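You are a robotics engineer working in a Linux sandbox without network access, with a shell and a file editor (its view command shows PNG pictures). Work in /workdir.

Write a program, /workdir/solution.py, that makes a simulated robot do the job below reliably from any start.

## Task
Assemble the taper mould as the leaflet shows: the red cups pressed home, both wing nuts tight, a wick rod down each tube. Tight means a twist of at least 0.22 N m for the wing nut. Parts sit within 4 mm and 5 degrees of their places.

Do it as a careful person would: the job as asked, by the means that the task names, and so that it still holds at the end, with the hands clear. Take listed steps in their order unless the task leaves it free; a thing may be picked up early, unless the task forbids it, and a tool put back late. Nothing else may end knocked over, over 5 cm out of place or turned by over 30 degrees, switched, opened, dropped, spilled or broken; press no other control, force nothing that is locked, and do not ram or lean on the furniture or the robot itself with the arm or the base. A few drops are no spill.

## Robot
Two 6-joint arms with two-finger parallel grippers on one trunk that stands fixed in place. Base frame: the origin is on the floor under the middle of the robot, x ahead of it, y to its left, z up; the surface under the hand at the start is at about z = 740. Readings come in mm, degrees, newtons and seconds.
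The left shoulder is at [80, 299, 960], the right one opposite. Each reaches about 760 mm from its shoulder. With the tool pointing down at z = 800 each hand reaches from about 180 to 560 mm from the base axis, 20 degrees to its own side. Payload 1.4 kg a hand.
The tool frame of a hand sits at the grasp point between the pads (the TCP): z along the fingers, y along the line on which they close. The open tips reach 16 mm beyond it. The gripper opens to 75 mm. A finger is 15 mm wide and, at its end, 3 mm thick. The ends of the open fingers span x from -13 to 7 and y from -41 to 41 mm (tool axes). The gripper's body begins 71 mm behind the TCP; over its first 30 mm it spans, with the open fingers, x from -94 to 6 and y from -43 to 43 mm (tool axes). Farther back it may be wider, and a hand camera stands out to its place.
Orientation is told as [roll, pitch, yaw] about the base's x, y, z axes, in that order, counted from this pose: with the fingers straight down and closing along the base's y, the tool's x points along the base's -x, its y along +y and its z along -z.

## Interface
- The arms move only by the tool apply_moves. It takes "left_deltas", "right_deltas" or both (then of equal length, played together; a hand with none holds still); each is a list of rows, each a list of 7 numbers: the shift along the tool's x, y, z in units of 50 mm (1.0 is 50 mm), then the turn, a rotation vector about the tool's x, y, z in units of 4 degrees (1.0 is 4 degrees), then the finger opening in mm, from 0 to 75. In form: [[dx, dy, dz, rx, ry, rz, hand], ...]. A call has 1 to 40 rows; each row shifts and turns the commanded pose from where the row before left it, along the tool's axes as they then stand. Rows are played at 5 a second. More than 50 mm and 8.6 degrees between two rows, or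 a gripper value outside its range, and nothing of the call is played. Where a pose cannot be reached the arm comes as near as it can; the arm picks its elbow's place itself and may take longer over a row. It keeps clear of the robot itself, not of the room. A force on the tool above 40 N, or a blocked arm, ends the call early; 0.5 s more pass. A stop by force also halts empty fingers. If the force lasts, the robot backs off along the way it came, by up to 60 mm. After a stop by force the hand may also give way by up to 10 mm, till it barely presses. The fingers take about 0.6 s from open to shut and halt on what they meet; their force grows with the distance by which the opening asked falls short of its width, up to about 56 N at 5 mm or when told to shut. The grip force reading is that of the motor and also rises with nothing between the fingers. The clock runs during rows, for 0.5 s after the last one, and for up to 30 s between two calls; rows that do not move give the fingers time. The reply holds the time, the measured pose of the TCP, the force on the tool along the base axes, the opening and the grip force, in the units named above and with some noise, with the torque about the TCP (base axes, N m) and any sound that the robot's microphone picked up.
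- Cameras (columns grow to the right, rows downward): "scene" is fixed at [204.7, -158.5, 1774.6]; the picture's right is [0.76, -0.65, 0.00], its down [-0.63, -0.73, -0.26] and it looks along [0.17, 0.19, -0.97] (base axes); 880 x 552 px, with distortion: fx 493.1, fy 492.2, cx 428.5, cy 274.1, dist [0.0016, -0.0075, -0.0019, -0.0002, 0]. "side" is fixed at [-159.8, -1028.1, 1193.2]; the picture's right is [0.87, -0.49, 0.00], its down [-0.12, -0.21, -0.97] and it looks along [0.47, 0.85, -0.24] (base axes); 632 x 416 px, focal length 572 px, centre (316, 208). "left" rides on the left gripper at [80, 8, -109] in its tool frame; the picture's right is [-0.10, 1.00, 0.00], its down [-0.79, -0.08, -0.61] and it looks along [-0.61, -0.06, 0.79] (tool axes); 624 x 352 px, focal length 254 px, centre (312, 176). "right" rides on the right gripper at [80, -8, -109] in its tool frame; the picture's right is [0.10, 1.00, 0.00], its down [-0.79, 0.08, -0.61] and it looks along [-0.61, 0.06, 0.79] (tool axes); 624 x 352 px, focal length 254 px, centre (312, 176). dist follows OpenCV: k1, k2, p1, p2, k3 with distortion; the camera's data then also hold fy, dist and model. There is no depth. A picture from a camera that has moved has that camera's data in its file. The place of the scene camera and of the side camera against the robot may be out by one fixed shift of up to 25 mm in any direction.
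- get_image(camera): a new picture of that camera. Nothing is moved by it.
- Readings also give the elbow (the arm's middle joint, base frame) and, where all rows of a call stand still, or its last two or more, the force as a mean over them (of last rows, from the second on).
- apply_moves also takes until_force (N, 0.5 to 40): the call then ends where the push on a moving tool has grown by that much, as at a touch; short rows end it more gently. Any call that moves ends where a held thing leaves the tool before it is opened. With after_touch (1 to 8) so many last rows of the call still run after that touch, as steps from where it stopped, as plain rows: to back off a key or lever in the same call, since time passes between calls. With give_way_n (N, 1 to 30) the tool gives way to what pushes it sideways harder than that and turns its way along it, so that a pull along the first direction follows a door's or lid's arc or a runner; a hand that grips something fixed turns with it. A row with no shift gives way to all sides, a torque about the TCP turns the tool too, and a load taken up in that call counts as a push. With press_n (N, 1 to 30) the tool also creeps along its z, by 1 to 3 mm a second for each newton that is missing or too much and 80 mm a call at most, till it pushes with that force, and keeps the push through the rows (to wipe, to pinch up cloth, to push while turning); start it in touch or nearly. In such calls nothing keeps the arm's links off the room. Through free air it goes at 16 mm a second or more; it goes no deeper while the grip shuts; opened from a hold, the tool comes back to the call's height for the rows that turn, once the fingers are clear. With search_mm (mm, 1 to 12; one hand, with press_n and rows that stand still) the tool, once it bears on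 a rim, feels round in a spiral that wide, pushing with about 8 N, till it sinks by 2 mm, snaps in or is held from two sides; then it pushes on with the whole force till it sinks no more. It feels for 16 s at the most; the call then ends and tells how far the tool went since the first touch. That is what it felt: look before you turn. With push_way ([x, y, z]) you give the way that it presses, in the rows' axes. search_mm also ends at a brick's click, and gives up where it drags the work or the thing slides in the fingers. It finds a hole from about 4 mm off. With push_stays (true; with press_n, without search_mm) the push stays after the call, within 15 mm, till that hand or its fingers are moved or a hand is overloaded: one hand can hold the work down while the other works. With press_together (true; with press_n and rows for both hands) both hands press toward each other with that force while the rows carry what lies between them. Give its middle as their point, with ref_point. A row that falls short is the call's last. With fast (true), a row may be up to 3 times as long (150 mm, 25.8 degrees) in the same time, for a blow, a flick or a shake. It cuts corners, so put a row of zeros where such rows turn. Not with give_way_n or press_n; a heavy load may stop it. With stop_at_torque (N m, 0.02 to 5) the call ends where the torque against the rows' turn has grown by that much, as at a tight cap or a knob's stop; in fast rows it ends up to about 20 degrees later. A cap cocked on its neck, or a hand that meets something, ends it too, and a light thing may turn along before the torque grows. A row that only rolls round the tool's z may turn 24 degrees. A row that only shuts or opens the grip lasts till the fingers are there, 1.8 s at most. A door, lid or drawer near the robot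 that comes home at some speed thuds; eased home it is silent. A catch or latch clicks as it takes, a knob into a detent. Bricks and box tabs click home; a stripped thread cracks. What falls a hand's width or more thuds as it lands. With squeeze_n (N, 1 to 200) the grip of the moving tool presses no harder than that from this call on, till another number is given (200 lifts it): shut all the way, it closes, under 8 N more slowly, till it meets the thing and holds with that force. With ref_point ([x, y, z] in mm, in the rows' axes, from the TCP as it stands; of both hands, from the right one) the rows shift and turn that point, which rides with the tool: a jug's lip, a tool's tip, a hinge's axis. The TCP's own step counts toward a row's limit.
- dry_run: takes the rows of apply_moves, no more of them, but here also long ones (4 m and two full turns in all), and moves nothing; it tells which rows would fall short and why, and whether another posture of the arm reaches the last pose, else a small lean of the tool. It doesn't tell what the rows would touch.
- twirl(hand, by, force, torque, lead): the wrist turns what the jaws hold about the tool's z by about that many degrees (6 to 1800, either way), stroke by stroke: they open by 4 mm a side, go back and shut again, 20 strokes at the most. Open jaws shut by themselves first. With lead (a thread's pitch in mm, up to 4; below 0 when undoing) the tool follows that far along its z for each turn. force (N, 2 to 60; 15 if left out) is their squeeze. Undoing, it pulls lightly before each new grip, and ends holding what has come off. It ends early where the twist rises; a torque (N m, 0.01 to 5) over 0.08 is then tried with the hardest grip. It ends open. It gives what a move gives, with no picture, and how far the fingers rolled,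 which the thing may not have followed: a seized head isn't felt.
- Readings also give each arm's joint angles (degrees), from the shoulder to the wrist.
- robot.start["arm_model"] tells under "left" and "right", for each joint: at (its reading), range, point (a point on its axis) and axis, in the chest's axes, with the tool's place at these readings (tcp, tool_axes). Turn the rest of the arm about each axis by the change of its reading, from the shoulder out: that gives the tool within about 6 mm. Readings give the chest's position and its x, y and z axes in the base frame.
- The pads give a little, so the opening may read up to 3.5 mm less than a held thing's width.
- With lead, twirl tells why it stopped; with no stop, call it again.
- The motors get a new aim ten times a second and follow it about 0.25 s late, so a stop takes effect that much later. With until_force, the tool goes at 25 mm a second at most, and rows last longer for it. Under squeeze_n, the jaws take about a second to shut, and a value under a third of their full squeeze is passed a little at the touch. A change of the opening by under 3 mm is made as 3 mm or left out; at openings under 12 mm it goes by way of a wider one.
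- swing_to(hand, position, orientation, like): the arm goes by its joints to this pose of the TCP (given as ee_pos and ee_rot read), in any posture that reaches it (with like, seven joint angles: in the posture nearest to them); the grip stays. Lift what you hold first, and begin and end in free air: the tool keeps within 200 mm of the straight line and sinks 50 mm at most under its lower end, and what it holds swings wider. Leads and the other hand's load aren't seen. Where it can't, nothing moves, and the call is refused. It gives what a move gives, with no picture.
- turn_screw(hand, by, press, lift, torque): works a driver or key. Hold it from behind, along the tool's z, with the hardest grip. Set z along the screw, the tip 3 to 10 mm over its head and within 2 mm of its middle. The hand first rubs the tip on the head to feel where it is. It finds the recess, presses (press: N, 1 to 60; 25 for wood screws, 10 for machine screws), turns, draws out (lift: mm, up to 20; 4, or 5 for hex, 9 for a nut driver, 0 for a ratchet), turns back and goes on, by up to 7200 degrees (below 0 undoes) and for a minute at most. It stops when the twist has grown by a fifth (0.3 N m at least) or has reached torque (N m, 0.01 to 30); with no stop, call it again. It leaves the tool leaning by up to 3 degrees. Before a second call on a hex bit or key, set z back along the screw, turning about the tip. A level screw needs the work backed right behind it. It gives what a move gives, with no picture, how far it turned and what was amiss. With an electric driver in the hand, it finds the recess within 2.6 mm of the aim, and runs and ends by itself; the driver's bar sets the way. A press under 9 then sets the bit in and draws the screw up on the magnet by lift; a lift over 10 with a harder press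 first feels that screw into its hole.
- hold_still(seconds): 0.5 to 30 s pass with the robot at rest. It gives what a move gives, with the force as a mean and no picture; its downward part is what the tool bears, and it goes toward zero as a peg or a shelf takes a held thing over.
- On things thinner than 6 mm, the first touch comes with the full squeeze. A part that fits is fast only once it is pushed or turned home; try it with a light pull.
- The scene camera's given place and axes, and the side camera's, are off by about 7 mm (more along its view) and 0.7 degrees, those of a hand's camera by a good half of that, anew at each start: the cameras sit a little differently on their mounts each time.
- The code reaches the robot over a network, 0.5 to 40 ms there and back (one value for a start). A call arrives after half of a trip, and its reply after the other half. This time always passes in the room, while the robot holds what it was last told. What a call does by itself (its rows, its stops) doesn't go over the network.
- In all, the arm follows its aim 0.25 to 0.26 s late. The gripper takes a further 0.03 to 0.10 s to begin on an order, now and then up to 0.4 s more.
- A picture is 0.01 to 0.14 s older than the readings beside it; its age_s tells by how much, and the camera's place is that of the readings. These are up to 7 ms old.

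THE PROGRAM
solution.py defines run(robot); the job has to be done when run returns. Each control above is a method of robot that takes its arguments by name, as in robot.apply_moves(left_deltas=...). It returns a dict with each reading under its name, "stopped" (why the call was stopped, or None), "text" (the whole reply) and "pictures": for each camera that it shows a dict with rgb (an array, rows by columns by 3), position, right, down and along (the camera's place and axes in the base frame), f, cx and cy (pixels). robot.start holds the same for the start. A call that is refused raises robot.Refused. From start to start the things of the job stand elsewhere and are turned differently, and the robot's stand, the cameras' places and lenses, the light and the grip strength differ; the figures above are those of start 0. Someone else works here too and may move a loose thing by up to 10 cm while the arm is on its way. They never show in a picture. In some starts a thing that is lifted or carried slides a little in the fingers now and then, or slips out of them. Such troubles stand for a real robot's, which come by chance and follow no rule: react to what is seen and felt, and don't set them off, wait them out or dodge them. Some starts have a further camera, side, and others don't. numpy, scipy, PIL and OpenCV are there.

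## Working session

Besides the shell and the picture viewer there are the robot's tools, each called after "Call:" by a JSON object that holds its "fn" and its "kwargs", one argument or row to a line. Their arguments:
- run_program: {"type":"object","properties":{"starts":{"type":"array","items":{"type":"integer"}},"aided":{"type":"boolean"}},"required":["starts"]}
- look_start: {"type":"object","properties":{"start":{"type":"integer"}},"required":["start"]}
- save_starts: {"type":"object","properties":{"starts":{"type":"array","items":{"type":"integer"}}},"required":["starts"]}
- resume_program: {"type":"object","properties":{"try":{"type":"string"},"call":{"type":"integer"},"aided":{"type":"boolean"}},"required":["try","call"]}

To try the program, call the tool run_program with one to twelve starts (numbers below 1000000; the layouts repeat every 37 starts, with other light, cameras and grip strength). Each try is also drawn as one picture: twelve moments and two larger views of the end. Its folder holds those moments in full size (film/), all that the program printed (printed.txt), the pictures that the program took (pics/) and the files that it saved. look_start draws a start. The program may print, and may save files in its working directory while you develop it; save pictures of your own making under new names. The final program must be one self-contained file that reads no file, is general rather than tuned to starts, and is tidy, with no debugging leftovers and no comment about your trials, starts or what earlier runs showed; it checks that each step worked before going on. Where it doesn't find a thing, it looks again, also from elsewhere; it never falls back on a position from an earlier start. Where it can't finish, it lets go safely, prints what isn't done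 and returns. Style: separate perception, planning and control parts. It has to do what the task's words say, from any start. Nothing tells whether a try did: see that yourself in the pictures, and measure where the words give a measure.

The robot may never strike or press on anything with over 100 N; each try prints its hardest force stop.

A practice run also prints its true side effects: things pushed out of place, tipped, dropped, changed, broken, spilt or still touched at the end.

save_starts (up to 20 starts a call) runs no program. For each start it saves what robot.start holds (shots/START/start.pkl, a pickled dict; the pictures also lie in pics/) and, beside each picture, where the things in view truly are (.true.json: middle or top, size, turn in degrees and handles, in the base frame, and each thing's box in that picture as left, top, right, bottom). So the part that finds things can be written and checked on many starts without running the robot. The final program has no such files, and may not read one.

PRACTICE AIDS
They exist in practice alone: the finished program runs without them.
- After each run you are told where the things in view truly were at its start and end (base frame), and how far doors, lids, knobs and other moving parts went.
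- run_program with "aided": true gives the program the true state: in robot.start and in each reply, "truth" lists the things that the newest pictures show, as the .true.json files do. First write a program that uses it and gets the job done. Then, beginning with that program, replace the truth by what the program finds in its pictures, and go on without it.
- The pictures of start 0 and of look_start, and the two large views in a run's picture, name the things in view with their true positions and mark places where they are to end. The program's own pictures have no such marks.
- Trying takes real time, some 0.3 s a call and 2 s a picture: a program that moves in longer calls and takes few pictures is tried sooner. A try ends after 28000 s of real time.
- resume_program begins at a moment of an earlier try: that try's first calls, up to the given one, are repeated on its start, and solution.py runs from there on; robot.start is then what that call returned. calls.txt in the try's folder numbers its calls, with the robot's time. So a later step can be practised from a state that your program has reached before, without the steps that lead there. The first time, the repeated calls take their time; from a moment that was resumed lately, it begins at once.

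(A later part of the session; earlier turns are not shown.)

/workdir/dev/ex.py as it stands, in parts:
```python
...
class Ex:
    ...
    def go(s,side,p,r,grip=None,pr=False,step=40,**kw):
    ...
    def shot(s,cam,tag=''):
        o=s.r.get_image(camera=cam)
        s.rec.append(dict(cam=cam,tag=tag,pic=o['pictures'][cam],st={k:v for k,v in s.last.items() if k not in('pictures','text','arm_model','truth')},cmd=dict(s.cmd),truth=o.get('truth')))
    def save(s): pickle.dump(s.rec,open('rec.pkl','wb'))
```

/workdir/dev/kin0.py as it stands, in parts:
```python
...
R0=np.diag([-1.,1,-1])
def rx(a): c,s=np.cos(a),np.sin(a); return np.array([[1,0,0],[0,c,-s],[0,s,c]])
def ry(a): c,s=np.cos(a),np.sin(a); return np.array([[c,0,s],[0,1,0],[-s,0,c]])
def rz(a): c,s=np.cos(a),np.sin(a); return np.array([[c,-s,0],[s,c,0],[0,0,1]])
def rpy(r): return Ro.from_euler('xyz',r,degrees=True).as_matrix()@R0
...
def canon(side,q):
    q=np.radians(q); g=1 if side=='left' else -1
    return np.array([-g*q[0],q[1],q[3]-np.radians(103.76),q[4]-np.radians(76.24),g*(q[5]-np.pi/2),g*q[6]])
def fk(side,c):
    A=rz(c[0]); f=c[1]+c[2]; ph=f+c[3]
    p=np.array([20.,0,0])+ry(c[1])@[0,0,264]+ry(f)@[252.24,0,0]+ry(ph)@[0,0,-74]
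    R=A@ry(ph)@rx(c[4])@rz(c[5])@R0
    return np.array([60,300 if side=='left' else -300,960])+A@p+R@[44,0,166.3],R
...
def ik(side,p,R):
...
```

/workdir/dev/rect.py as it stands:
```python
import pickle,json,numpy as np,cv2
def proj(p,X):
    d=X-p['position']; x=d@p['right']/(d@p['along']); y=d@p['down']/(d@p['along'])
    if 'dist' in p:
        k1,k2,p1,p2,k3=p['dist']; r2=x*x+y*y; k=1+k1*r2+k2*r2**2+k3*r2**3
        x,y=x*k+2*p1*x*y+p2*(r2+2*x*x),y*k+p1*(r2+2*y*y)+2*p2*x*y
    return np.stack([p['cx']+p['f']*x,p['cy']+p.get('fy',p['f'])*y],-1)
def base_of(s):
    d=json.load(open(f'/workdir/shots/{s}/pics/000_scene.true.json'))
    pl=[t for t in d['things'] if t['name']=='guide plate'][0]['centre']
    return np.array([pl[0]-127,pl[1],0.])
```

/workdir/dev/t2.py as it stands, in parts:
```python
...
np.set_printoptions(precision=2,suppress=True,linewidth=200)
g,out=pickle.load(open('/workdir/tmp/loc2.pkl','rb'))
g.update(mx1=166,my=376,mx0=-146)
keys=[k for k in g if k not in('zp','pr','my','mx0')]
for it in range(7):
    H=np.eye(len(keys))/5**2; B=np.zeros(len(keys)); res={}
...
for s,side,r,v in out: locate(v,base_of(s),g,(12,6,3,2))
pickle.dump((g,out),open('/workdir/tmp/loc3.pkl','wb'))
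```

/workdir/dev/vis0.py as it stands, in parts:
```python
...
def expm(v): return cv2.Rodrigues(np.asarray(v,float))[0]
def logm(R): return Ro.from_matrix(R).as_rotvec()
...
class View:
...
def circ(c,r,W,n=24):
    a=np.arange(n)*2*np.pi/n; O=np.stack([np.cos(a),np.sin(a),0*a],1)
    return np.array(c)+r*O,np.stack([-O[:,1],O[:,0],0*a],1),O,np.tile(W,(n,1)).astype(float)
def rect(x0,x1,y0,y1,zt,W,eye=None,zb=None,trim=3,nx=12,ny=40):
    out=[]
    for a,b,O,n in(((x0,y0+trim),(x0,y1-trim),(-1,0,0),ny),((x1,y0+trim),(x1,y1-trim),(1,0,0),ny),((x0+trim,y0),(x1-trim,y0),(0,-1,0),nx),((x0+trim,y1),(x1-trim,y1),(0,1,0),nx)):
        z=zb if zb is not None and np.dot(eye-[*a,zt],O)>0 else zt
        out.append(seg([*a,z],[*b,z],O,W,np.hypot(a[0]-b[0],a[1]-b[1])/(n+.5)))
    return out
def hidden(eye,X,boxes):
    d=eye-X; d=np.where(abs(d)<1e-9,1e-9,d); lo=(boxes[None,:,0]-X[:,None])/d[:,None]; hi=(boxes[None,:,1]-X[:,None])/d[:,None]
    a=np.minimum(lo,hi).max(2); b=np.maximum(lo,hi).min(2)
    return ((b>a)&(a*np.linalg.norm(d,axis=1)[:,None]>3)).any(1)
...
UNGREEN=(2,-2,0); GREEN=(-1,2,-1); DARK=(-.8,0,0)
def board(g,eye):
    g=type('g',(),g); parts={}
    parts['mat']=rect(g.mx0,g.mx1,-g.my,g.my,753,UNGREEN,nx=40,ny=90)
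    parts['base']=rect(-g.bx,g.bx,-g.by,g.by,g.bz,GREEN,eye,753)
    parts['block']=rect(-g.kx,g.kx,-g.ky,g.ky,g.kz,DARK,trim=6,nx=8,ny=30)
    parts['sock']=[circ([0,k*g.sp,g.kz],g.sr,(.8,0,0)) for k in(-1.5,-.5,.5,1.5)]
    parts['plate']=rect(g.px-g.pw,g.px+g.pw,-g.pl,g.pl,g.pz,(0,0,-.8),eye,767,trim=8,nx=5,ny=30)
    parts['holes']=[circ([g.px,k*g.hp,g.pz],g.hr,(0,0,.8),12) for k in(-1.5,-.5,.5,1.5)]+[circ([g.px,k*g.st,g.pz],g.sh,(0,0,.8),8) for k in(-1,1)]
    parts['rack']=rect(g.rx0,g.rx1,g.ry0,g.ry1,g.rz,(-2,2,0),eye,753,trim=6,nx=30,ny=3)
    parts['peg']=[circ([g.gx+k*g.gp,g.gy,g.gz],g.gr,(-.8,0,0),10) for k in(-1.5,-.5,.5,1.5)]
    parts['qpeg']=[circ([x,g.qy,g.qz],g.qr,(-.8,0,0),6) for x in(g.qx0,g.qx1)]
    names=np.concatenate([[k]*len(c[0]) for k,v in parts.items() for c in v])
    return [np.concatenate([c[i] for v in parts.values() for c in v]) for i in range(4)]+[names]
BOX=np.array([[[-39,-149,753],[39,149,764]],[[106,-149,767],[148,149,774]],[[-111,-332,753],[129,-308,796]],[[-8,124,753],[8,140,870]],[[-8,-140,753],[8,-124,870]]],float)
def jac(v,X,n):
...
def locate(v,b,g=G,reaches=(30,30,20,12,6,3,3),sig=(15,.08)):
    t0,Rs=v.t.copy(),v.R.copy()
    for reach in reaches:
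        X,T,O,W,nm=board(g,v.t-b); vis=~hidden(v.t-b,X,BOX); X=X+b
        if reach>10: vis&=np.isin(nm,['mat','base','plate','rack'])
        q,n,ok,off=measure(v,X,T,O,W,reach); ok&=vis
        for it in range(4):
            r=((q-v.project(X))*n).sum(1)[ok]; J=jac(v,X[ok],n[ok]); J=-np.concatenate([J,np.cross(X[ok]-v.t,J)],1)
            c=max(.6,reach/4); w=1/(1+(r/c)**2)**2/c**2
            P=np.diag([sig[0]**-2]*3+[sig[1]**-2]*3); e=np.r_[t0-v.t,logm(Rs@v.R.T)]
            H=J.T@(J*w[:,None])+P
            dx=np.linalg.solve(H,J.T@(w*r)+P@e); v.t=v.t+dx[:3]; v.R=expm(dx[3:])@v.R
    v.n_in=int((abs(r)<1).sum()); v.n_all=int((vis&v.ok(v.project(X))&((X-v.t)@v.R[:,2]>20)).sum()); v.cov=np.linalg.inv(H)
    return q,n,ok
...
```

View /workdir/tmp/a.png

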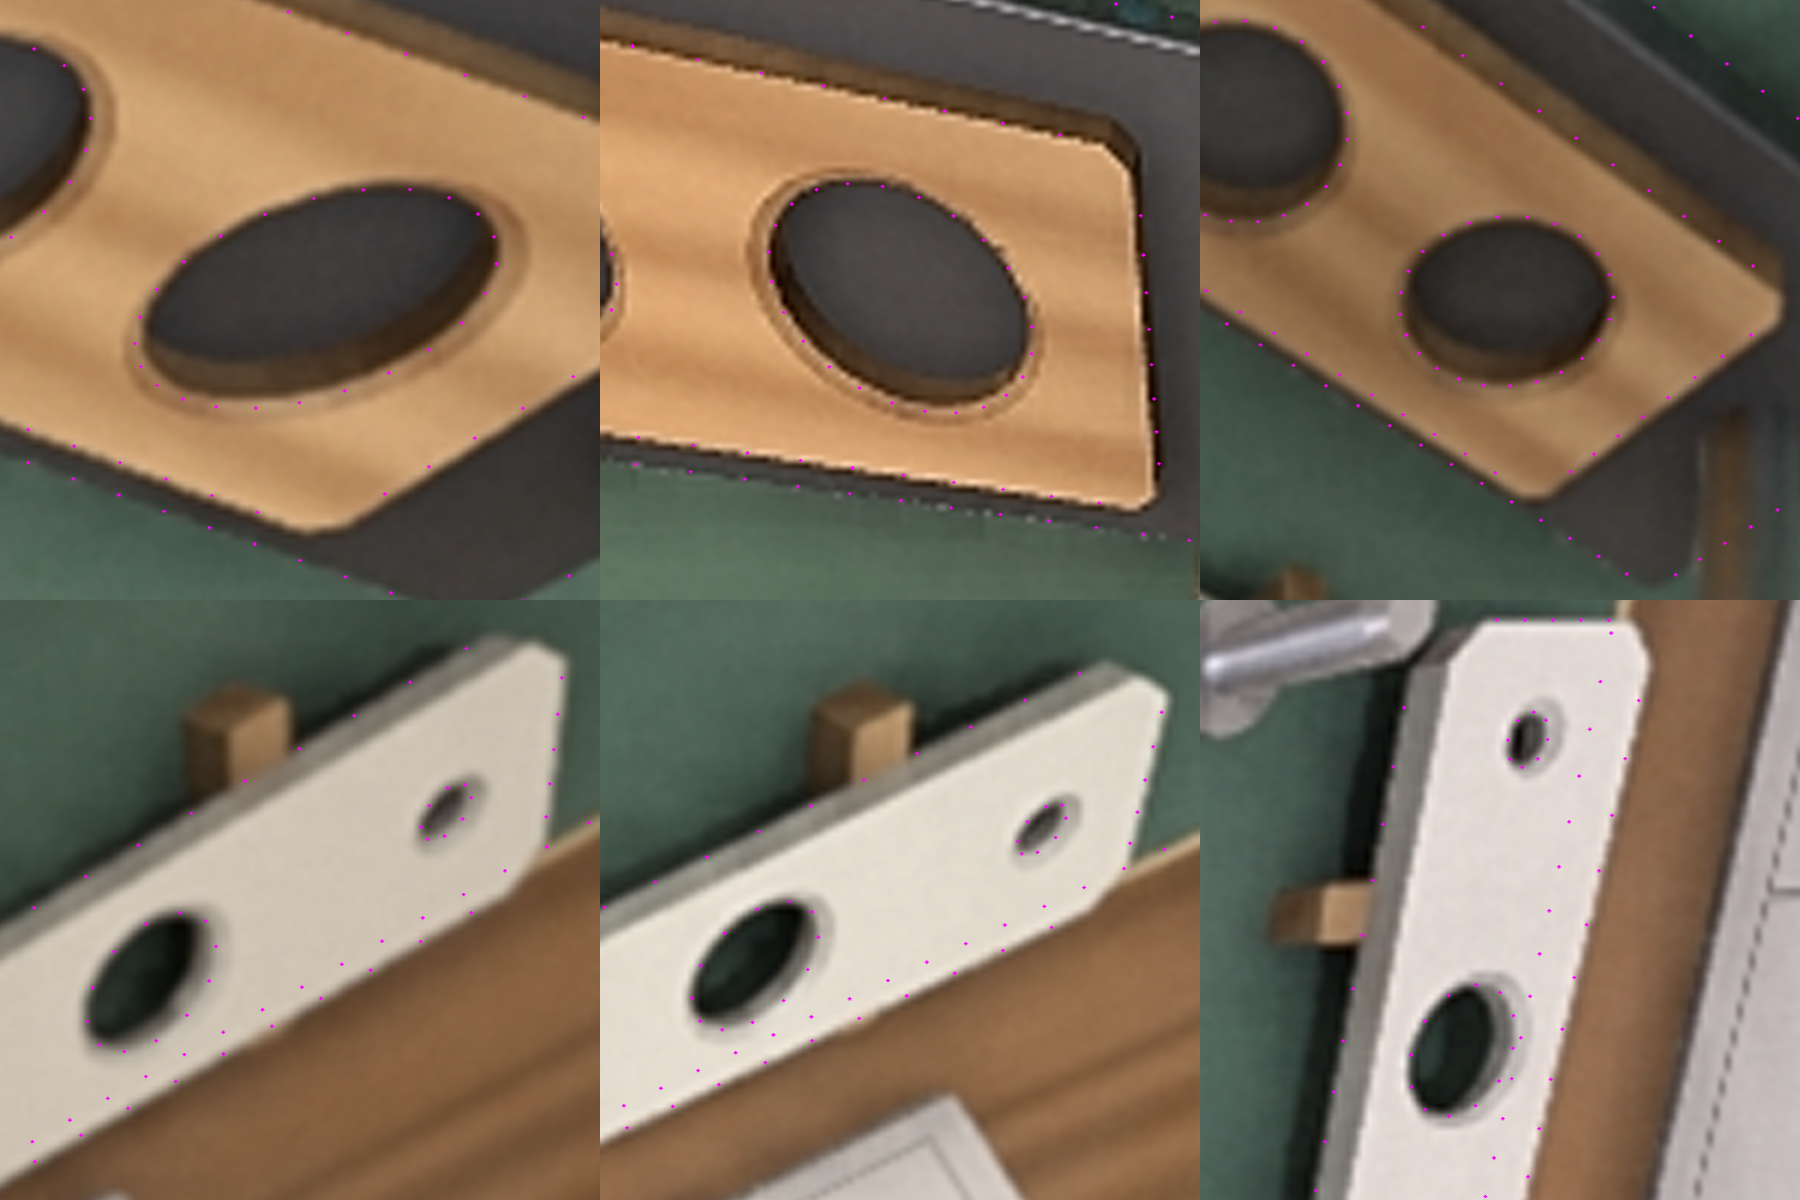

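```bash
cd /workdir/dev; python3 - <<'EOF'
s=open('vis0.py').read()
s=s.replace("circ([0,k*g.sp,g.kz]","circ([0,k*g.sp,g.sz]").replace("[g.px,k*g.hp,g.pz]","[g.px,k*g.hp,g.hz]").replace("[g.px,k*g.st,g.pz]","[g.px,k*g.st,g.hz]")
s=s.replace("GREEN,eye,753)","GREEN,eye,0,trim=8)").replace("(0,0,-.8),eye,767","(0,0,-.8),None,None")
s=s.replace("rect(g.mx0,g.mx1,-g.my,g.my,753,UNGREEN,nx=40,ny=90)","rect(g.mx0,g.mx1,-g.my,g.my,753,UNGREEN,nx=40,ny=90)")
s=s.replace("X,T,O,W,nm=board(g,v.t-b); vis=~hidden(v.t-b,X,BOX); X=X+b","X,T,O,W,nm=board(g,v.t-b); vis=~hidden(v.t-b,X,BOX)&(X[:,2]>700); X=X+b")
s=s.replace("[[106,-149,767],[148,149,774]]","[[103,-152,760],[151,152,773]]")
open('vis0.py','w').write(s)
s=open('t2.py').read()
s=s.replace("g.update(mx1=166,my=376,mx0=-146)","g.update(mx1=166,my=376,mx0=-146,sz=773,hz=772,rx1=130)").replace("range(7)","range(8)")
open('t2.py','w').write(s)
EOF
time python3 t2.py
```

```text
{'mx0': -146.0, 'mx1': 164.72, 'my': 376.0, 'bx': 39.67, 'by': 150.44, 'bz': 766.26, 'kx': 28.23, 'ky': 110.7, 'kz': 776.93, 'sr': 16.59, 'sp': 52.31, 'px': 127.23, 'pw': 22.23, 'pl': 150.88, 'pz': 775.26, 'hr': 12.27, 'hp': 52.25, 'st': 132.72, 'sh': 4.39, 'rx0': -115.72, 'rx1': 128.5, 'ry0': -334.02, 'ry1': -308.24, 'rz': 798.69, 'gy': 320.87, 'gx': 9.25, 'gp': 70.12, 'gz': 772.83, 'gr': 8.56, 'qy': -225.89, 'qx0': -39.4, 'qx1': 58.68, 'qz': 762.51, 'qr': 3.02, 'zp': 845.0, 'pr': 8.0, 'sz': 774.91, 'hz': 773.18}
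{'holes': (4976, 0.18), 'qpeg': (681, 0.21), 'peg': (1940, 0.19), 'mat': (9381, 0.1), 'sock': (7299, 0.18), 'rack': (1970, 0.12), 'base': (3645, 0.3), 'block': (5583, 0.07), 'plate': (5395, 0.08)}
real	1m5.954s
user	1m4.000s
sys	0m1.596s
```

```bash
cd /workdir/dev; sed -i "s/loc2.pkl','rb'/loc3.pkl','rb'/; s/loc3.pkl','wb'/loc4.pkl','wb'/; s/g.update(mx1=166.*/g.update(mx1=164,my=374,mx0=-144,sp=52,hp=52,st=132,pl=150,ky=110)/; s/'zp','pr','my','mx0'/'zp','pr','sp','hp','st'/" t2.py; python3 t2.py
cat > t4.py <<'EOF'
from vis0 import *
from scipy.optimize import least_squares
np.set_printoptions(precision=2,suppress=True,linewidth=200)
g,out=pickle.load(open('/workdir/tmp/loc4.pkl','rb'))
def grav(c):
    # gravity moment arms (relative units) about each joint
    f=c[1]+c[2]; ph=f+c[3]
    e=ry(c[1])@[0,0,264]; w=e+ry(f)@[252.24,0,0]; W=w+ry(ph)@[0,0,-74]; R=ry(ph)@rx(c[4])@rz(c[5])@R0; G=W+R@[5,0,70]
    pts=[e/2,(e+w)/2,(w+W)/2,W,G]; m=[1.4,1.0,.45,.4,.7]
    t2=sum(a*p[0] for a,p in zip(m,pts)); t3=sum(a*(p[0]-e[0]) for a,p in zip(m[1:],pts[1:])); t4=sum(a*(p[0]-w[0]) for a,p in zip(m[2:],pts[2:]))
    t5=np.cross(G-W,[0,0,-m[4]])@(ry(ph)@[1,0,0]); t6=np.cross(G-W,[0,0,-m[4]])@(-R[:,2])
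    return np.array([0,t2,t3,t4,t5,t6])*9.81e-3
if __name__=='__main__':
  for s in range(4):
    for side in('left','right'):
        D=[(r,v) for a,b,r,v in out if a==s and b==side and v.n_in>.6*v.n_all and v.n_in>120]
        C=np.array([ik(side,r['st'][side+'_ee_pos'],rpy(r['st'][side+'_ee_rot']))[0] if ik(side,r['st'][side+'_ee_pos'],rpy(r['st'][side+'_ee_rot']))[0] is not None else canon(side,r['st'][side+'_joint angles']) for r,v in D])
        C=np.array([canon(side,r['st'][side+'_joint angles']) for r,v in D])
        CM=np.array([ik(side,*r['cmd'][side])[0] for r,v in D]); lag=np.degrees(CM-C)
        Gv=np.array([grav(c) for c in C])
        M=[]
        for (r,v),c in zip(D,C):
            p,R=np.array(r['st'][side+'_ee_pos']),rpy(r['st'][side+'_ee_rot']); v0=View(r['pic']); M.append((R.T@(v0.t-p),R.T@v0.R))
        mt=np.mean([m[0] for m in M],0); mR=Ro.from_matrix([m[1] for m in M]).mean().as_matrix()
        def res(x,mode):
            o=[]
            for i,(r,v) in enumerate(D):
                d=x[:6].copy()
                if mode>=1: d+=x[12:18]*Gv[i]
                if mode>=2: d+=x[18:24]*np.tanh(lag[i]/.15)
                if mode>=3: d+=x[24:30]*np.sin(C[i])+x[30:36]*(np.cos(C[i])-1)
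                p,R=fk(side,C[i]+np.radians(d)); t=p+R@(mt+x[6:9]); Rc=R@expm(np.radians(x[9:12]))@mR
                o.append(np.r_[v.t-t,np.degrees(logm(v.R@Rc.T))*4])
            return np.r_[np.ravel(o),x/np.r_[[3]*6,[4]*3,[.5]*3,[2]*24]*.5]
        print(s,side,len(D),mt,np.std([m[0] for m in M],0))
        for mode in(0,1,2,3):
            o=least_squares(res,np.zeros(36),args=(mode,),loss='soft_l1'); r=o.fun[:-36].reshape(-1,6)
            print('  ',mode,'pos',1.48*np.median(abs(r[:,:3]),0),'rot',1.48*np.median(abs(r[:,3:]),0)/4,*([] if mode<2 else ['\n      ',*o.x.reshape(6,6)[:2+mode+(mode==3)]]))
EOF
time python3 t4.py
```

```text
{'mx0': -144.79, 'mx1': 165.07, 'my': 374.96, 'bx': 39.6, 'by': 149.55, 'bz': 766.92, 'kx': 28.06, 'ky': 110.05, 'kz': 777.69, 'sr': 16.5, 'sp': 52.0, 'px': 126.81, 'pw': 22.17, 'pl': 150.09, 'pz': 775.88, 'hr': 12.21, 'hp': 52.0, 'st': 132.0, 'sh': 4.37, 'rx0': -114.72, 'rx1': 129.67, 'ry0': -332.87, 'ry1': -307.15, 'rz': 798.63, 'gy': 319.72, 'gx': 9.85, 'gp': 69.9, 'gz': 772.95, 'gr': 8.54, 'qy': -224.87, 'qx0': -38.87, 'qx1': 58.91, 'qz': 762.82, 'qr': 3.0, 'zp': 845.0, 'pr': 8.0, 'sz': 775.6, 'hz': 773.83}
{'qpeg': (679, 0.19), 'mat': (9365, 0.07), 'peg': (1939, 0.19), 'base': (3640, 0.29), 'plate': (5404, 0.07), 'sock': (7308, 0.16), 'block': (5592, 0.07), 'rack': (1972, 0.12), 'holes': (4975, 0.18)}
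0 left 33 [  79.95    7.42 -109.4 ] [0.54 0.41 0.28]
   0 pos [0.71 0.61 1.39] rot [0.2  0.22 0.18]
   1 pos [0.87 0.71 0.8 ] rot [0.16 0.16 0.15]
   2 pos [0.83 0.79 0.69] rot [0.18 0.15 0.11] 
       [ 0.27 -1.49  1.2  -1.49 -1.21 -1.74] [-5.24 -0.33 -0.35 -0.15 -0.78  0.05] [0.   0.06 0.02 0.56 0.63 1.21] [-0.1  -0.02 -0.06 -0.06 -0.1  -0.07]
   3 pos [0.48 0.76 0.8 ] rot [0.19 0.16 0.15] 
       [ 0.32 -1.86  1.32 -1.71 -1.16 -1.76] [-5.38 -0.2  -0.14 -0.15 -0.77  0.04] [ 0.    0.13 -0.03 -0.17  0.01  1.31] [-0.13 -0.01 -0.03 -0.03 -0.09 -0.06] [ 0.2  -0.07 -0.18 -1.9  -0.3  -0.06] [ 0.2   2.69 -1.97  3.1   1.12 -0.13]
0 right 35 [  80.01   -7.84 -109.2 ] [0.23 0.21 0.13]
   0 pos [1.22 1.48 1.04] rot [0.28 0.15 0.18]
   1 pos [1.16 1.25 0.52] rot [0.22 0.17 0.19]
   2 pos [0.8  0.83 0.41] rot [0.24 0.13 0.09] 
       [ 1.14 -1.75  1.04 -1.6  -2.23 -0.14] [-1.98 -1.61 -3.33 -0.35 -0.25  0.06] [-0.    0.09  0.05  0.48  0.78 -1.19] [-0.13 -0.08 -0.07  0.03 -0.01 -0.08]
   3 pos [0.81 0.59 0.49] rot [0.25 0.12 0.12] 
       [ 1.03 -2.32  1.87 -1.68 -2.24 -0.12] [-1.99 -1.61 -3.16 -0.36 -0.23  0.06] [-0.    0.22 -0.12  0.29  1.25 -0.45] [-0.13 -0.08 -0.06  0.04 -0.01 -0.11] [ 0.52 -1.62 -0.27 -0.36  0.18  0.04] [ 0.87 -0.79  0.13 -0.36  0.08  0.03]
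1 left 31 [  79.72    8.25 -109.28] [0.54 0.44 0.22]
   0 pos [1.24 2.84 1.15] rot [0.19 0.15 0.21]
   1 pos [1.15 2.84 0.99] rot [0.18 0.17 0.22]
   2 pos [1.09 1.73 0.99] rot [0.22 0.18 0.09] 
       [ 0.49  1.84 -4.2   2.67 -0.81 -1.33] [-0.63 -0.03  0.76  0.18 -0.32  0.04] [ 0.   -0.06  0.41  0.47  0.16 -0.81] [-0.23  0.01  0.05 -0.   -0.05  0.01]
   3 pos [0.49 1.17 0.92] rot [0.2  0.19 0.17] 
       [ 0.37  0.93 -2.64  2.71 -0.85 -1.28] [-0.01 -0.35 -0.84  0.16 -0.35  0.05] [-0.    0.11  0.18  1.69 -0.73 -3.06] [-0.19 -0.01 -0.02 -0.02 -0.04  0.03] [-0.23 -1.05  1.09  1.44 -0.47 -0.09] [-1.5  -1.42  0.91  3.15 -0.66  0.31]
1 right 34 [  80.1    -7.64 -109.18] [0.25 0.23 0.17]
   0 pos [1.76 4.45 2.45] rot [0.3  0.26 0.18]
   1 pos [1.94 4.55 1.83] rot [0.33 0.28 0.18]
   2 pos [1.67 2.18 1.69] rot [0.32 0.25 0.18] 
       [-1.22  3.58 -9.24  5.19  0.2   0.1 ] [ 3.43 -2.56  0.04  0.04  0.12  0.07] [ 0.   -0.06  0.98  0.52  0.64  0.28] [-0.36 -0.03  0.15 -0.02  0.06  0.08]
   3 pos [1.15 1.24 1.65] rot [0.32 0.26 0.31] 
       [-0.55  2.   -7.44  5.31  0.17 -0.  ] [ 3.58 -2.36 -0.61  0.04  0.12  0.07] [-0.    0.14  0.71  1.96  1.17 -0.31] [-0.25 -0.    0.15  0.02  0.01  0.13] [-1.84 -0.01  1.1   1.48  0.48  0.11] [-1.25  1.1   0.72  3.03 -0.06 -0.26]
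2 left 28 [  79.58    7.72 -109.32] [0.3  0.52 0.18]
   0 pos [0.64 0.8  1.29] rot [0.28 0.18 0.23]
   1 pos [0.66 0.71 1.25] rot [0.26 0.12 0.23]
   2 pos [0.69 0.49 1.26] rot [0.26 0.13 0.15] 
       [ 0.74 -0.3   1.69 -0.12 -1.1   1.32] [-9.08 -1.12  4.65 -0.31 -0.23 -0.01] [-0.    0.03 -0.23  0.83 -0.12  2.15] [-0.13  0.    0.03 -0.03 -0.05 -0.01]
   3 pos [0.49 0.44 1.11] rot [0.25 0.1  0.14] 
       [ 0.7   0.26  1.44 -0.32 -1.07  1.4 ] [-9.07 -1.02  3.92 -0.32 -0.24 -0.02] [-0.   -0.03 -0.19  0.81 -0.45  1.12] [-0.11  0.01  0.1   0.   -0.04  0.04] [ 0.08 -0.26 -1.08 -0.31 -0.14 -0.08] [-0.55 -0.74  1.53  0.49  0.81  0.11]
2 right 35 [  80.02   -7.77 -109.13] [0.25 0.22 0.16]
   0 pos [0.94 2.06 1.05] rot [0.23 0.17 0.19]
   1 pos [0.91 2.11 1.07] rot [0.25 0.14 0.2 ]
   2 pos [1.13 1.11 0.93] rot [0.23 0.11 0.11] 
       [-0.77  0.18 -2.78  1.11  0.32 -4.1 ] [-1.94  3.86  2.24 -0.1  -0.56 -0.02] [-0.    0.03  0.43  0.37  0.03  0.71] [-0.19 -0.09 -0.03  0.01 -0.04 -0.05]
   3 pos [1.04 0.88 0.88] rot [0.2  0.13 0.12] 
       [-0.69  2.3  -4.8   1.05  0.26 -4.18] [-1.96  3.86  1.86 -0.09 -0.55 -0.02] [-0.   -0.36  0.82  0.17  0.77 -0.24] [-0.18 -0.08  0.01 -0.   -0.05 -0.03] [-0.56  3.07 -0.06 -0.12  0.31  0.02] [-1.07  0.12 -0.55  0.36 -2.58 -0.17]
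3 left 32 [  80.55    8.3  -109.53] [0.4  0.53 0.23]
   0 pos [1.52 2.14 2.52] rot [0.18 0.15 0.26]
   1 pos [1.62 2.3  1.  ] rot [0.18 0.09 0.24]
   2 pos [1.64 2.1  0.91] rot [0.15 0.13 0.19] 
       [ 0.44 -2.92  5.96 -3.4  -1.44  4.12] [-0.63 -2.25 -3.54 -0.17 -0.21 -0.02] [-0.    0.14 -0.59  1.19  0.53  2.09] [-0.1  -0.05 -0.09 -0.06 -0.03 -0.08]
   3 pos [0.87 1.18 1.05] rot [0.15 0.12 0.27] 
       [ 0.81 -4.33  7.35 -3.5  -1.38  4.06] [-1.76 -2.32 -1.81 -0.2  -0.21 -0.02] [-0.    0.41 -0.91  0.11 -0.76  8.76] [-0.17 -0.06 -0.06 -0.04 -0.03 -0.1 ] [ 0.93 -2.55 -1.11 -2.16 -0.51 -0.04] [ 0.29  1.69 -1.08  1.05  2.22 -0.38]
3 right 34 [  80.26   -7.83 -109.25] [0.19 0.29 0.14]
   0 pos [0.97 1.95 1.27] rot [0.39 0.14 0.19]
   1 pos [0.93 1.91 1.06] rot [0.35 0.15 0.18]
   2 pos [0.92 1.11 1.01] rot [0.37 0.15 0.06] 
       [-0.05  0.7  -3.18  0.92 -0.44  1.7 ] [ 1.78 -1.85 -0.04 -0.13  0.41  0.01] [ 0.   -0.01  0.49  0.1   1.18  0.81] [-0.17 -0.04 -0.03 -0.01  0.03 -0.03]
   3 pos [0.37 0.63 0.81] rot [0.33 0.14 0.15] 
       [ 0.12  0.38 -2.57  1.11 -0.4   1.69] [ 1.98 -1.83 -0.15 -0.14  0.38  0.01] [-0.    0.03  0.4   0.82  0.9  -0.2 ] [-0.13 -0.06 -0.07 -0.03  0.03 -0.04] [-0.23 -0.06  0.5   1.1  -0.18 -0.02] [ 0.68 -0.94  0.89 -0.09  2.91  0.01]
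real	0m45.318s
user	0m45.032s
sys	0m0.376s
```

```bash
cd /workdir/dev; cat > t5.py <<'EOF'
from vis0 import *
from t4 import grav
from scipy.optimize import least_squares
np.set_printoptions(precision=2,suppress=True,linewidth=220)
g,out=pickle.load(open('/workdir/tmp/loc4.pkl','rb'))
def frames(side,c):
    A=rz(c[0]); f=c[1]+c[2]; ph=f+c[3]; o=np.array([60,300 if side=='left' else -300,960.])
    s=o+A@[20,0,0]; e=s+A@ry(c[1])@[0,0,264]; w=e+A@ry(f)@[252.24,0,0]; W=w+A@ry(ph)@[0,0,-74]; R=A@ry(ph)@rx(c[4])@rz(c[5])@R0
    return [o,s,e,w,W,W],[A[:,2],A[:,1],A[:,1],A[:,1],A@ry(ph)[:,0],-R[:,2]],[np.eye(3),A,A@ry(c[1]),A@ry(f),A@ry(ph),A@ry(ph)@rx(c[4])],W+R@[44,0,166.3],R
def tw(P,ax,t): return np.r_[np.cross(ax,t-P)*np.pi/180,ax]
tot={}
for s in range(4):
    for side in('left','right'):
        D=[(r,v) for a,b,r,v in out if a==s and b==side and v.n_in>.6*v.n_all and v.n_in>120]
        Y=[];F={};Wt=[]
        for r,v in D:
            c=canon(side,r['st'][side+'_joint angles']); lag=np.degrees(ik(side,*r['cmd'][side])[0]-c); Gv=grav(c)
            P,ax,Fr,p,R=frames(side,c); v0=View(r['pic']); t=v0.t
            Y.append(np.r_[v.t-t,np.degrees(logm(v.R@v0.R.T))]); J=np.stack([tw(P[i],ax[i],t) for i in range(6)],1)
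            S=np.diag([1,1,1,57.3,57.3,57.3]); Wt.append(np.linalg.cholesky(np.linalg.inv(S@v.cov@S*1+np.diag([.3]*3+[.04]*3)**2)).T)
            tr=lambda M:np.r_[M,np.zeros((3,M.shape[1]))]
            f=dict(off=J*2,mt=tr(R)*4,mr=np.r_[np.zeros((3,3)),R]*.5,grav=J*Gv*[1,.1,.1,.5,.5,.5],lag=J*np.tanh(lag/.15)*.1,laglin=J*lag*.2,gain=J*c*1,sin=np.c_[J*np.sin(c),J*np.cos(c)]*.5,sin2=np.c_[J*np.sin(2*c),J*np.cos(2*c)]*.3,
                bt=tr(np.eye(3))*3,br=np.stack([tw(P[0],np.eye(3)[i],t) for i in range(2)],1)*.5,
                ln=np.concatenate([tr(M) for M in Fr[1:]],1)*1,tilt=np.stack([tw(P[i],Fr[i][:,k],t) for i in range(1,6) for k in range(3)],1)*.3,
                sag=np.stack([tw(P[0],ax[1],t)*Gv[1]*.05],1))
            for k in f: F.setdefault(k,[]).append(f[k])
        Y=np.array(Y);Wt=np.array(Wt)
        def fit(keys,pr=False):
            A=np.concatenate([np.array(F[k]) for k in keys],2); Aw=Wt@A; Yw=(Wt@Y[...,None])[...,0]; w=np.ones(len(Y))
            for it in range(3):
                Hs=np.einsum('n,nia,nib->nab',w,Aw,Aw); Bs=np.einsum('n,nia,ni->na',w,Aw,Yw); H=Hs.sum(0)+np.eye(A.shape[2]); x=np.linalg.solve(H,Bs.sum(0))
                e=((Yw-Aw@x)**2).sum(1); w=1/(1+e/(3*np.median(e)))
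            r=np.array([Y[i]-A[i]@np.linalg.solve(H-Hs[i],Bs.sum(0)-Bs[i]) for i in range(len(Y))])
            if pr:
                i=0;print(s,side,end=' ')
                for k in keys: n=F[k][0].shape[1]; print(k,x[i:i+n],end=' ') if k in pr else 0; i+=n
                print()
            tot.setdefault(' '.join(keys[3:]),[]).append(r)
        B=['off','mt','mr']
        for ex in ([],['grav'],['grav','lag'],['grav','lag','bt'],['grav','lag','bt','br'],['grav','lag','ln'],['grav','lag','tilt'],['grav','lag','sin'],['grav','lag','bt','br','ln'],['grav','lag','bt','br','tilt'],['grav','lag','bt','br','sin'],['grav','lag','bt','br','gain'],['grav','laglin','bt','br','gain'],['grav','lag','bt','br','ln','tilt','sin','sin2','laglin']): fit(B+ex,ex==['grav','lag','bt','br','gain'] and B+ex)
for k,v in tot.items(): print(k.ljust(40),1.48*np.median(abs(np.concatenate(v)),0))
EOF
python3 t5.py
```

```text
0 left off [ 0.22 -0.05 -0.12 -0.41 -0.73 -0.92] mt [-1.5  -0.08  0.07] mr [-0.32 -1.46  0.23] grav [ 0.    0.46  0.21  0.95 -0.12 -0.35] lag [-1.37 -0.37 -0.38 -0.27 -0.69 -0.21] bt [-1.42  0.24 -0.7 ] br [ 0.04 -1.26] gain [-0.13 -0.15 -0.12 -0.35 -0.53 -0.03] 
0 right off [ 0.29 -0.25  0.06 -0.56 -0.94  0.16] mt [-0.5  -0.43 -0.69] mr [-0.67 -0.62  0.08] grav [ 0.    0.55  0.64  0.88  0.51 -0.03] lag [-1.46 -0.49 -0.21 -0.07 -0.56 -0.63] bt [-1.13  0.87 -0.32] br [-0.09 -1.36] gain [-0.05 -0.03 -0.03 -0.1  -0.44  0.02] 
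1 left off [ 0.17  0.29 -0.17  1.09 -0.55 -0.57] mt [ 0.04  0.03 -0.37] mr [ 0.   -0.63  0.12] grav [ 0.   -0.08  0.3   1.48 -0.2  -0.19] lag [-1.76 -0.55 -0.19 -0.27 -0.38 -0.25] bt [ 2.5  -0.5  -1.18] br [-0.32 -1.67] gain [-0.1   0.23 -0.11 -0.11 -0.69 -0.05] 
1 right off [-0.04  0.34 -0.    2.08  0.26 -0.49] mt [ 0.95 -0.7  -0.53] mr [-0.22 -0.11  0.32] grav [ 0.    0.07 -0.39  1.65  0.1   0.32] lag [-1.73 -0.6  -0.19 -0.2  -0.47 -0.54] bt [ 5.43 -0.87 -1.21] br [-0.58 -1.96] gain [-0.03  0.09 -0.17 -0.11 -0.56 -0.  ] 
2 left off [ 0.23  0.11  0.2   0.02 -0.86  0.74] mt [-2.32 -0.23  1.09] mr [-0.61 -0.25 -0.18] grav [ 0.    0.79  0.2   0.91 -0.02 -0.14] lag [-1.23 -0.45 -0.3  -0.36 -0.32 -0.2 ] bt [ 0.55  0.69 -0.8 ] br [ 0.28 -2.65] gain [-0.22 -0.43 -0.19 -0.37 -0.61 -0.02] 
2 right off [-0.07  0.02 -0.21  0.57  0.26 -2.29] mt [-0.71  1.04  0.42] mr [-0.19 -0.92  0.3 ] grav [0.   0.27 1.01 1.06 1.04 0.36] lag [-1.55 -0.4   0.18  0.17 -0.53 -0.53] bt [ 1.62 -1.26 -1.09] br [ 0.05 -1.8 ] gain [-0.07  0.22 -0.   -0.03 -0.24 -0.  ] 
3 left off [ 0.23 -0.06 -0.04 -1.03 -0.84  1.94] mt [-0.67 -0.44 -0.07] mr [ 0.02 -0.23 -0.42] grav [0.   0.75 0.06 0.56 0.03 0.4 ] lag [-1.77 -0.35 -0.3  -0.22 -0.59 -0.29] bt [-2.74  0.99  0.22] br [ 0.29 -1.14] gain [-0.08 -0.33 -0.15 -0.42 -0.53 -0.  ] 
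3 right off [-0.01  0.26  0.19  0.34  0.06  0.78] mt [ 0.57 -0.5  -0.2 ] mr [-0.13  0.84 -0.04] grav [0.   0.17 0.38 1.07 0.5  0.26] lag [-1.58 -0.47 -0.16 -0.11 -0.78 -0.62] bt [ 1.83  0.3  -0.66] br [-0.04 -2.51] gain [-0.08  0.11 -0.07  0.05 -0.38  0.01] 
                                         [1.2  1.77 1.3  0.24 0.2  0.2 ]
grav                                     [1.11 1.87 1.04 0.24 0.2  0.21]
grav lag                                 [1.22 1.54 0.99 0.24 0.2  0.11]
grav lag bt                              [0.75 0.63 0.72 0.22 0.17 0.07]
grav lag bt br                           [0.42 0.41 0.38 0.06 0.08 0.05]
grav lag ln                              [0.84 1.44 0.75 0.22 0.15 0.1 ]
grav lag tilt                            [1.01 1.46 0.96 0.22 0.17 0.1 ]
grav lag sin                             [0.94 1.2  0.99 0.24 0.19 0.15]
grav lag bt br ln                        [0.39 0.41 0.4  0.05 0.08 0.05]
grav lag bt br tilt                      [0.39 0.42 0.39 0.06 0.08 0.06]
grav lag bt br sin                       [0.43 0.43 0.39 0.05 0.07 0.06]
grav lag bt br gain                      [0.43 0.42 0.39 0.06 0.08 0.06]
grav laglin bt br gain                   [0.45 0.47 0.38 0.06 0.08 0.08]
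grav lag bt br ln tilt sin sin2 laglin   [0.4  0.43 0.37 0.05 0.07 0.06]
```

```bash
cd /workdir/dev; cat > t6.py <<'EOF'
from vis0 import *
from t4 import grav
np.set_printoptions(precision=2,suppress=True,linewidth=220)
exec(open('t5.py').read().split("tot={}")[0].split("g,out=")[1].split('\n',1)[1])
for s in range(4):
    R=pickle.load(open(f'/workdir/runs/004_start{s}/rec.pkl','rb'))
    for side in('left','right'):
        D=[r for r in R if r['cam']==side and r['tag']=='cal']; L=[];T=[];S=[];Gv=[]
        for r0,r in zip(D,D[1:]):
            c=canon(side,r['st'][side+'_joint angles']); cm=ik(side,*r['cmd'][side])[0]; L.append(cm-c); Gv.append(grav(c))
            P,ax,Fr,p,Rr=frames(side,c); F=np.array(r['st'][side+'_mean force']); M=np.array(r['st'][side+'_moment'])
            T.append([ax[i]@(np.cross(p-P[i],F)/1000+M) for i in range(6)])
            p0,Ra=r0['cmd'][side]; p1,Rb=r['cmd'][side]; cp=ik(side,p1+(p0-p1)*.1,Rb@expm(.1*logm(Rb.T@Ra)))[0]; S.append(np.degrees(cm-cp))
        L,T,S,Gv=map(np.array,(L,T,S,Gv))
        print(s,side,'K',-(L*T).sum(0)/(L*L).sum(0),'corr',np.array([np.corrcoef(L[:,i],T[:,i])[0,1] for i in range(6)]))
        o=[]
        for i in range(6):
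            m=abs(S[:,i])>.4; A=np.c_[np.sign(S[m,i]),np.ones(m.sum())]; y=np.degrees(L[m,i]); x=np.linalg.lstsq(A,y,rcond=None)[0]; o.append([*x,np.std(y-A@x)])
        print('    dead',np.array(o)[:,0],'bias',np.array(o)[:,1],'sd',np.array(o)[:,2])
        if s==0 and side=='left':
            for i in (0,1,2): k=np.argsort(S[:,i]); print(np.c_[S[k,i],np.degrees(L[k,i]),Gv[k,i]].T.round(1))
EOF
python3 t6.py
```

```text
0 left K [  0.3  -13.11  23.07 -19.31   3.1    1.86] corr [-0.02  0.8  -0.72  0.46 -0.55 -0.25]
    dead [0.22 0.59 0.57 0.39 0.46 0.48] bias [-0.07  0.13 -0.47  0.29  0.08 -0.05] sd [0.18 0.3  0.41 0.31 0.17 0.26]
[[-5.1 -4.9 -3.3 -3.2 -3.1 -3.1 -2.8 -2.6 -2.4 -1.9 -1.3 -1.2 -0.7 -0.7 -0.7 -0.6 -0.5 -0.2  0.1  0.3  0.5  0.5  0.8  0.8  1.1  1.4  1.6  1.7  2.   2.5  2.7  3.4  4.8  5.4  7.9]
 [-0.2 -0.1 -0.4 -0.3 -0.1 -0.4 -0.2 -0.3 -0.3 -0.3 -0.3 -0.1 -0.6 -0.2 -0.4 -0.2 -0.4  0.2 -0.1  0.4  0.1  0.4 -0.   0.3  0.2  0.1  0.5 -0.3  0.   0.   0.2  0.3  0.4  0.4 -0.3]
 [ 0.   0.   0.   0.   0.   0.   0.   0.   0.   0.   0.   0.   0.   0.   0.   0.   0.   0.   0.   0.   0.   0.   0.   0.   0.   0.   0.   0.   0.   0.   0.   0.   0.   0.   0. ]]
[[-5.9 -3.7 -3.7 -3.3 -2.8 -1.6 -1.3 -1.3 -0.8 -0.6 -0.5 -0.3 -0.2  0.2  0.3  0.4  0.5  0.7  0.8  0.9  1.   1.1  1.1  1.4  1.5  1.5  1.5  1.7  1.7  2.   2.1  2.4  2.6  3.5  5. ]
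 [-0.4 -0.4 -0.6 -0.7 -0.4 -0.6 -0.2 -0.8  0.3 -0.5 -0.8  0.1 -0.5 -0.2  1.  -0.1  0.5  0.8  0.7  0.6  0.3  0.9  0.7  0.9  0.7  1.   0.9  1.1  0.6  0.4  1.   0.5  0.6  1.3  1.1]
 [ 5.7  6.2  7.1  6.7  9.4  6.5  6.   6.6  8.  10.2  7.3  9.3  7.6  8.8  8.   6.2  9.2  6.7 10.1 10.   6.2  7.1  7.4  6.7  9.3  8.3  9.8 11.8  9.   8.7 12.2  9.2  8.6 10.9 10.2]]
[[-6.6 -5.2 -4.5 -3.8 -3.3 -2.6 -2.6 -2.5 -2.4 -1.8 -1.8 -1.7 -1.4 -1.4 -1.2 -1.1 -1.  -0.9 -0.4  0.1  0.1  1.   1.1  1.1  1.3  1.6  1.6  2.   2.1  2.6  3.1  4.3  4.9  5.6  6.7]
 [-1.2 -1.2 -0.4 -0.5 -1.1 -1.  -1.  -0.8 -0.8 -1.2 -0.6 -0.8 -1.3 -1.3 -1.4 -1.5 -1.2 -1.4 -0.6 -0.3  0.   0.3  0.6 -0.4  0.1  1.  -0.4  0.3  0.2 -1.   0.4 -0.7  0.3  0.3  0.4]
 [ 5.   5.4  5.5  5.2  5.2  5.   4.9  5.2  5.1  5.1  5.1  5.3  5.   4.8  5.2  4.8  4.9  5.2  4.9  5.1  5.1  5.6  5.   5.1  5.2  4.7  5.4  5.1  5.4  4.8  5.2  5.1  4.9  4.9  5.2]]
0 right K [ 10.72 -10.25  23.03  -8.62   1.67   0.12] corr [-0.37  0.74 -0.61  0.39 -0.29 -0.07]
    dead [0.26 0.8  0.51 0.33 0.43 0.38] bias [-0.05 -0.13 -0.2   0.33  0.17  0.21] sd [0.19 0.31 0.56 0.33 0.16 0.22]
1 left K [  0.85  -9.9   29.9  -19.25   1.86   1.07] corr [-0.04  0.77 -0.83  0.49 -0.24 -0.23]
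    dead [0.3  0.83 0.71 0.44 0.32 0.42] bias [-0.07 -0.15 -0.04  0.03  0.18  0.11] sd [0.18 0.29 0.4  0.32 0.16 0.22]
1 right K [  7.2  -12.05  20.84 -17.77   1.67   1.55] corr [-0.27  0.82 -0.86  0.69 -0.24 -0.22]
    dead [0.25 0.91 0.78 0.44 0.41 0.48] bias [-0.11  0.16 -0.69  0.43  0.06  0.07] sd [0.1  0.28 0.42 0.33 0.13 0.17]
2 left K [  1.51 -12.58  26.71 -23.74   0.67   0.98] corr [-0.03  0.81 -0.87  0.6  -0.12 -0.15]
    dead [0.17 0.72 0.71 0.44 0.4  0.36] bias [-0.07  0.12 -0.39  0.16  0.06 -0.07] sd [0.16 0.19 0.35 0.27 0.13 0.16]
2 right K [  8.72 -10.04  30.17 -13.07   0.4   -0.8 ] corr [-0.3   0.71 -0.77  0.49 -0.12  0.12]
    dead [0.25 0.81 0.58 0.4  0.47 0.49] bias [-0.03 -0.11 -0.25  0.36  0.21  0.15] sd [0.15 0.25 0.44 0.28 0.14 0.18]
3 left K [  4.76  -9.25  28.15 -17.14   0.8    2.32] corr [-0.17  0.55 -0.67  0.37 -0.13 -0.36]
    dead [0.27 0.56 0.53 0.38 0.39 0.49] bias [-0.13 -0.1   0.06 -0.15  0.1   0.12] sd [0.15 0.32 0.45 0.27 0.17 0.21]
3 right K [  5.04 -13.56  24.43 -19.84   1.23  -1.4 ] corr [-0.15  0.84 -0.72  0.55 -0.19  0.19]
    dead [0.23 0.74 0.69 0.52 0.46 0.43] bias [-0.11 -0.12 -0.09  0.1   0.08 -0.1 ] sd [0.15 0.31 0.57 0.32 0.14 0.19]
```

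```bash
cd /workdir; cat > solution.py <<'EOF'
import sys
sys.path.insert(0,'/workdir/dev')
from ex import *
np.set_printoptions(precision=2,suppress=True,linewidth=220)
def run(robot):
    e=Ex(robot); side='right'
    def q(o):
        return ik(side,o[side+'_ee_pos'],rpy(o[side+'_ee_rot']))[0]
    def lag(o): return np.degrees(ik(side,*e.cmd[side])[0]-q(o))
    e.go(side,[400,-170,900],[0,0,0],0)
    c0=ik(side,*e.cmd[side])[0]
    print('all-joint staircase')
    for d in [0.5,1,1.5,2,2.2,2.4,2.5,2.6,2.7,2.5,2.2,1.9,1.6,1.3,1.0,0.8,0.6,0.4,0.3,0.2,0.1,0,2,0,2]:
        p,R=fk(side,c0+np.radians(d)*np.array([1,1,-1,1,1,1])); o=e.go(side,p,R)
        print(d,np.degrees(q(o)-c0)*[1,1,-1,1,1,1],o[side+'_mean force'],o[side+'_moment'])
    e.go(side,[400,-150,860],[0,0,0]); o=e.go(side,[400,-150,790],[0,0,0],step=10); print('lag',lag(o),o[side+'_mean force'])
    print('push')
    for z in (775,770,765,760,750,740,730,720,740,760,775,790):
        o=e.go(side,[400,-150,z],[0,0,0],step=5); print(z,o[side+'_ee_pos'],o[side+'_ee_rot'],lag(o),o[side+'_mean force'],o[side+'_moment'],o['stopped'])
    o=robot.apply_moves(right_deltas=[[0,0,.1,0,0,0,0]]*12,until_force=4); print(o['stopped'],[l for l in o['text'].split('\n') if not l.startswith(('left','chest'))])
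    for k in range(3):
        o=robot.apply_moves(right_deltas=[[0,0,-.1*(k>0),0,0,0,0]]*4+[[0]*7]*2); print(o[side+'_ee_pos'],o[side+'_ee_rot'],o[side+'_mean force'])
    o=robot.apply_moves(right_deltas=[[0,0,.1,0,0,0,0]]*8+[[0]*7]*2); print(o[side+'_ee_pos'],o[side+'_ee_rot'],o[side+'_mean force'])
    o=robot.apply_moves(right_deltas=[[0]*7]*10,press_n=25); print(o['stopped'],[l for l in o['text'].split('\n') if not l.startswith(('left','chest'))])
    for k in range(3):
        o=robot.apply_moves(right_deltas=[[0,0,-.1*(k>0),0,0,0,0]]*4+[[0]*7]*2); print(o[side+'_ee_pos'],o[side+'_ee_rot'],o[side+'_mean force'])
    o=robot.apply_moves(right_deltas=[[0,0,-.4,0,0,0,0]]*4+[[0]*7]*2); print(o[side+'_ee_pos'],o[side+'_ee_rot'],o[side+'_mean force'])
    o=robot.swing_to(hand='right',position=[400,-150,950],orientation=[0,0,0]);print(o['stopped'],[l for l in o['text'].split('\n') if not l.startswith(('left','chest'))])
    e.cmd[side]=(np.array([400,-150,950.]),R0)
    o=e.go('right',[400,-150,950],[0,0,0],75,pr=True)
    print(robot.dry_run(right_deltas=[[-10,0,0,0,0,0,75]])['text'])
    e.go('left',[330,170,1060],[-20,0,-75],pr=True)
    for p,r in (([400,0,930],[0,-70,0]),([400,0,930],[0,-60,60]),([350,0,950],[70,0,0]),([350,0,950],[0,-70,90]),):
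        c,m=ik('right',np.array(p),rpy(r)); print(c is not None,m)
        if c is not None: e.go('right',p,r,pr=True); e.shot('left'); e.shot('side'); e.shot('scene')
    e.save()
EOF
```

```text
(no output)
```

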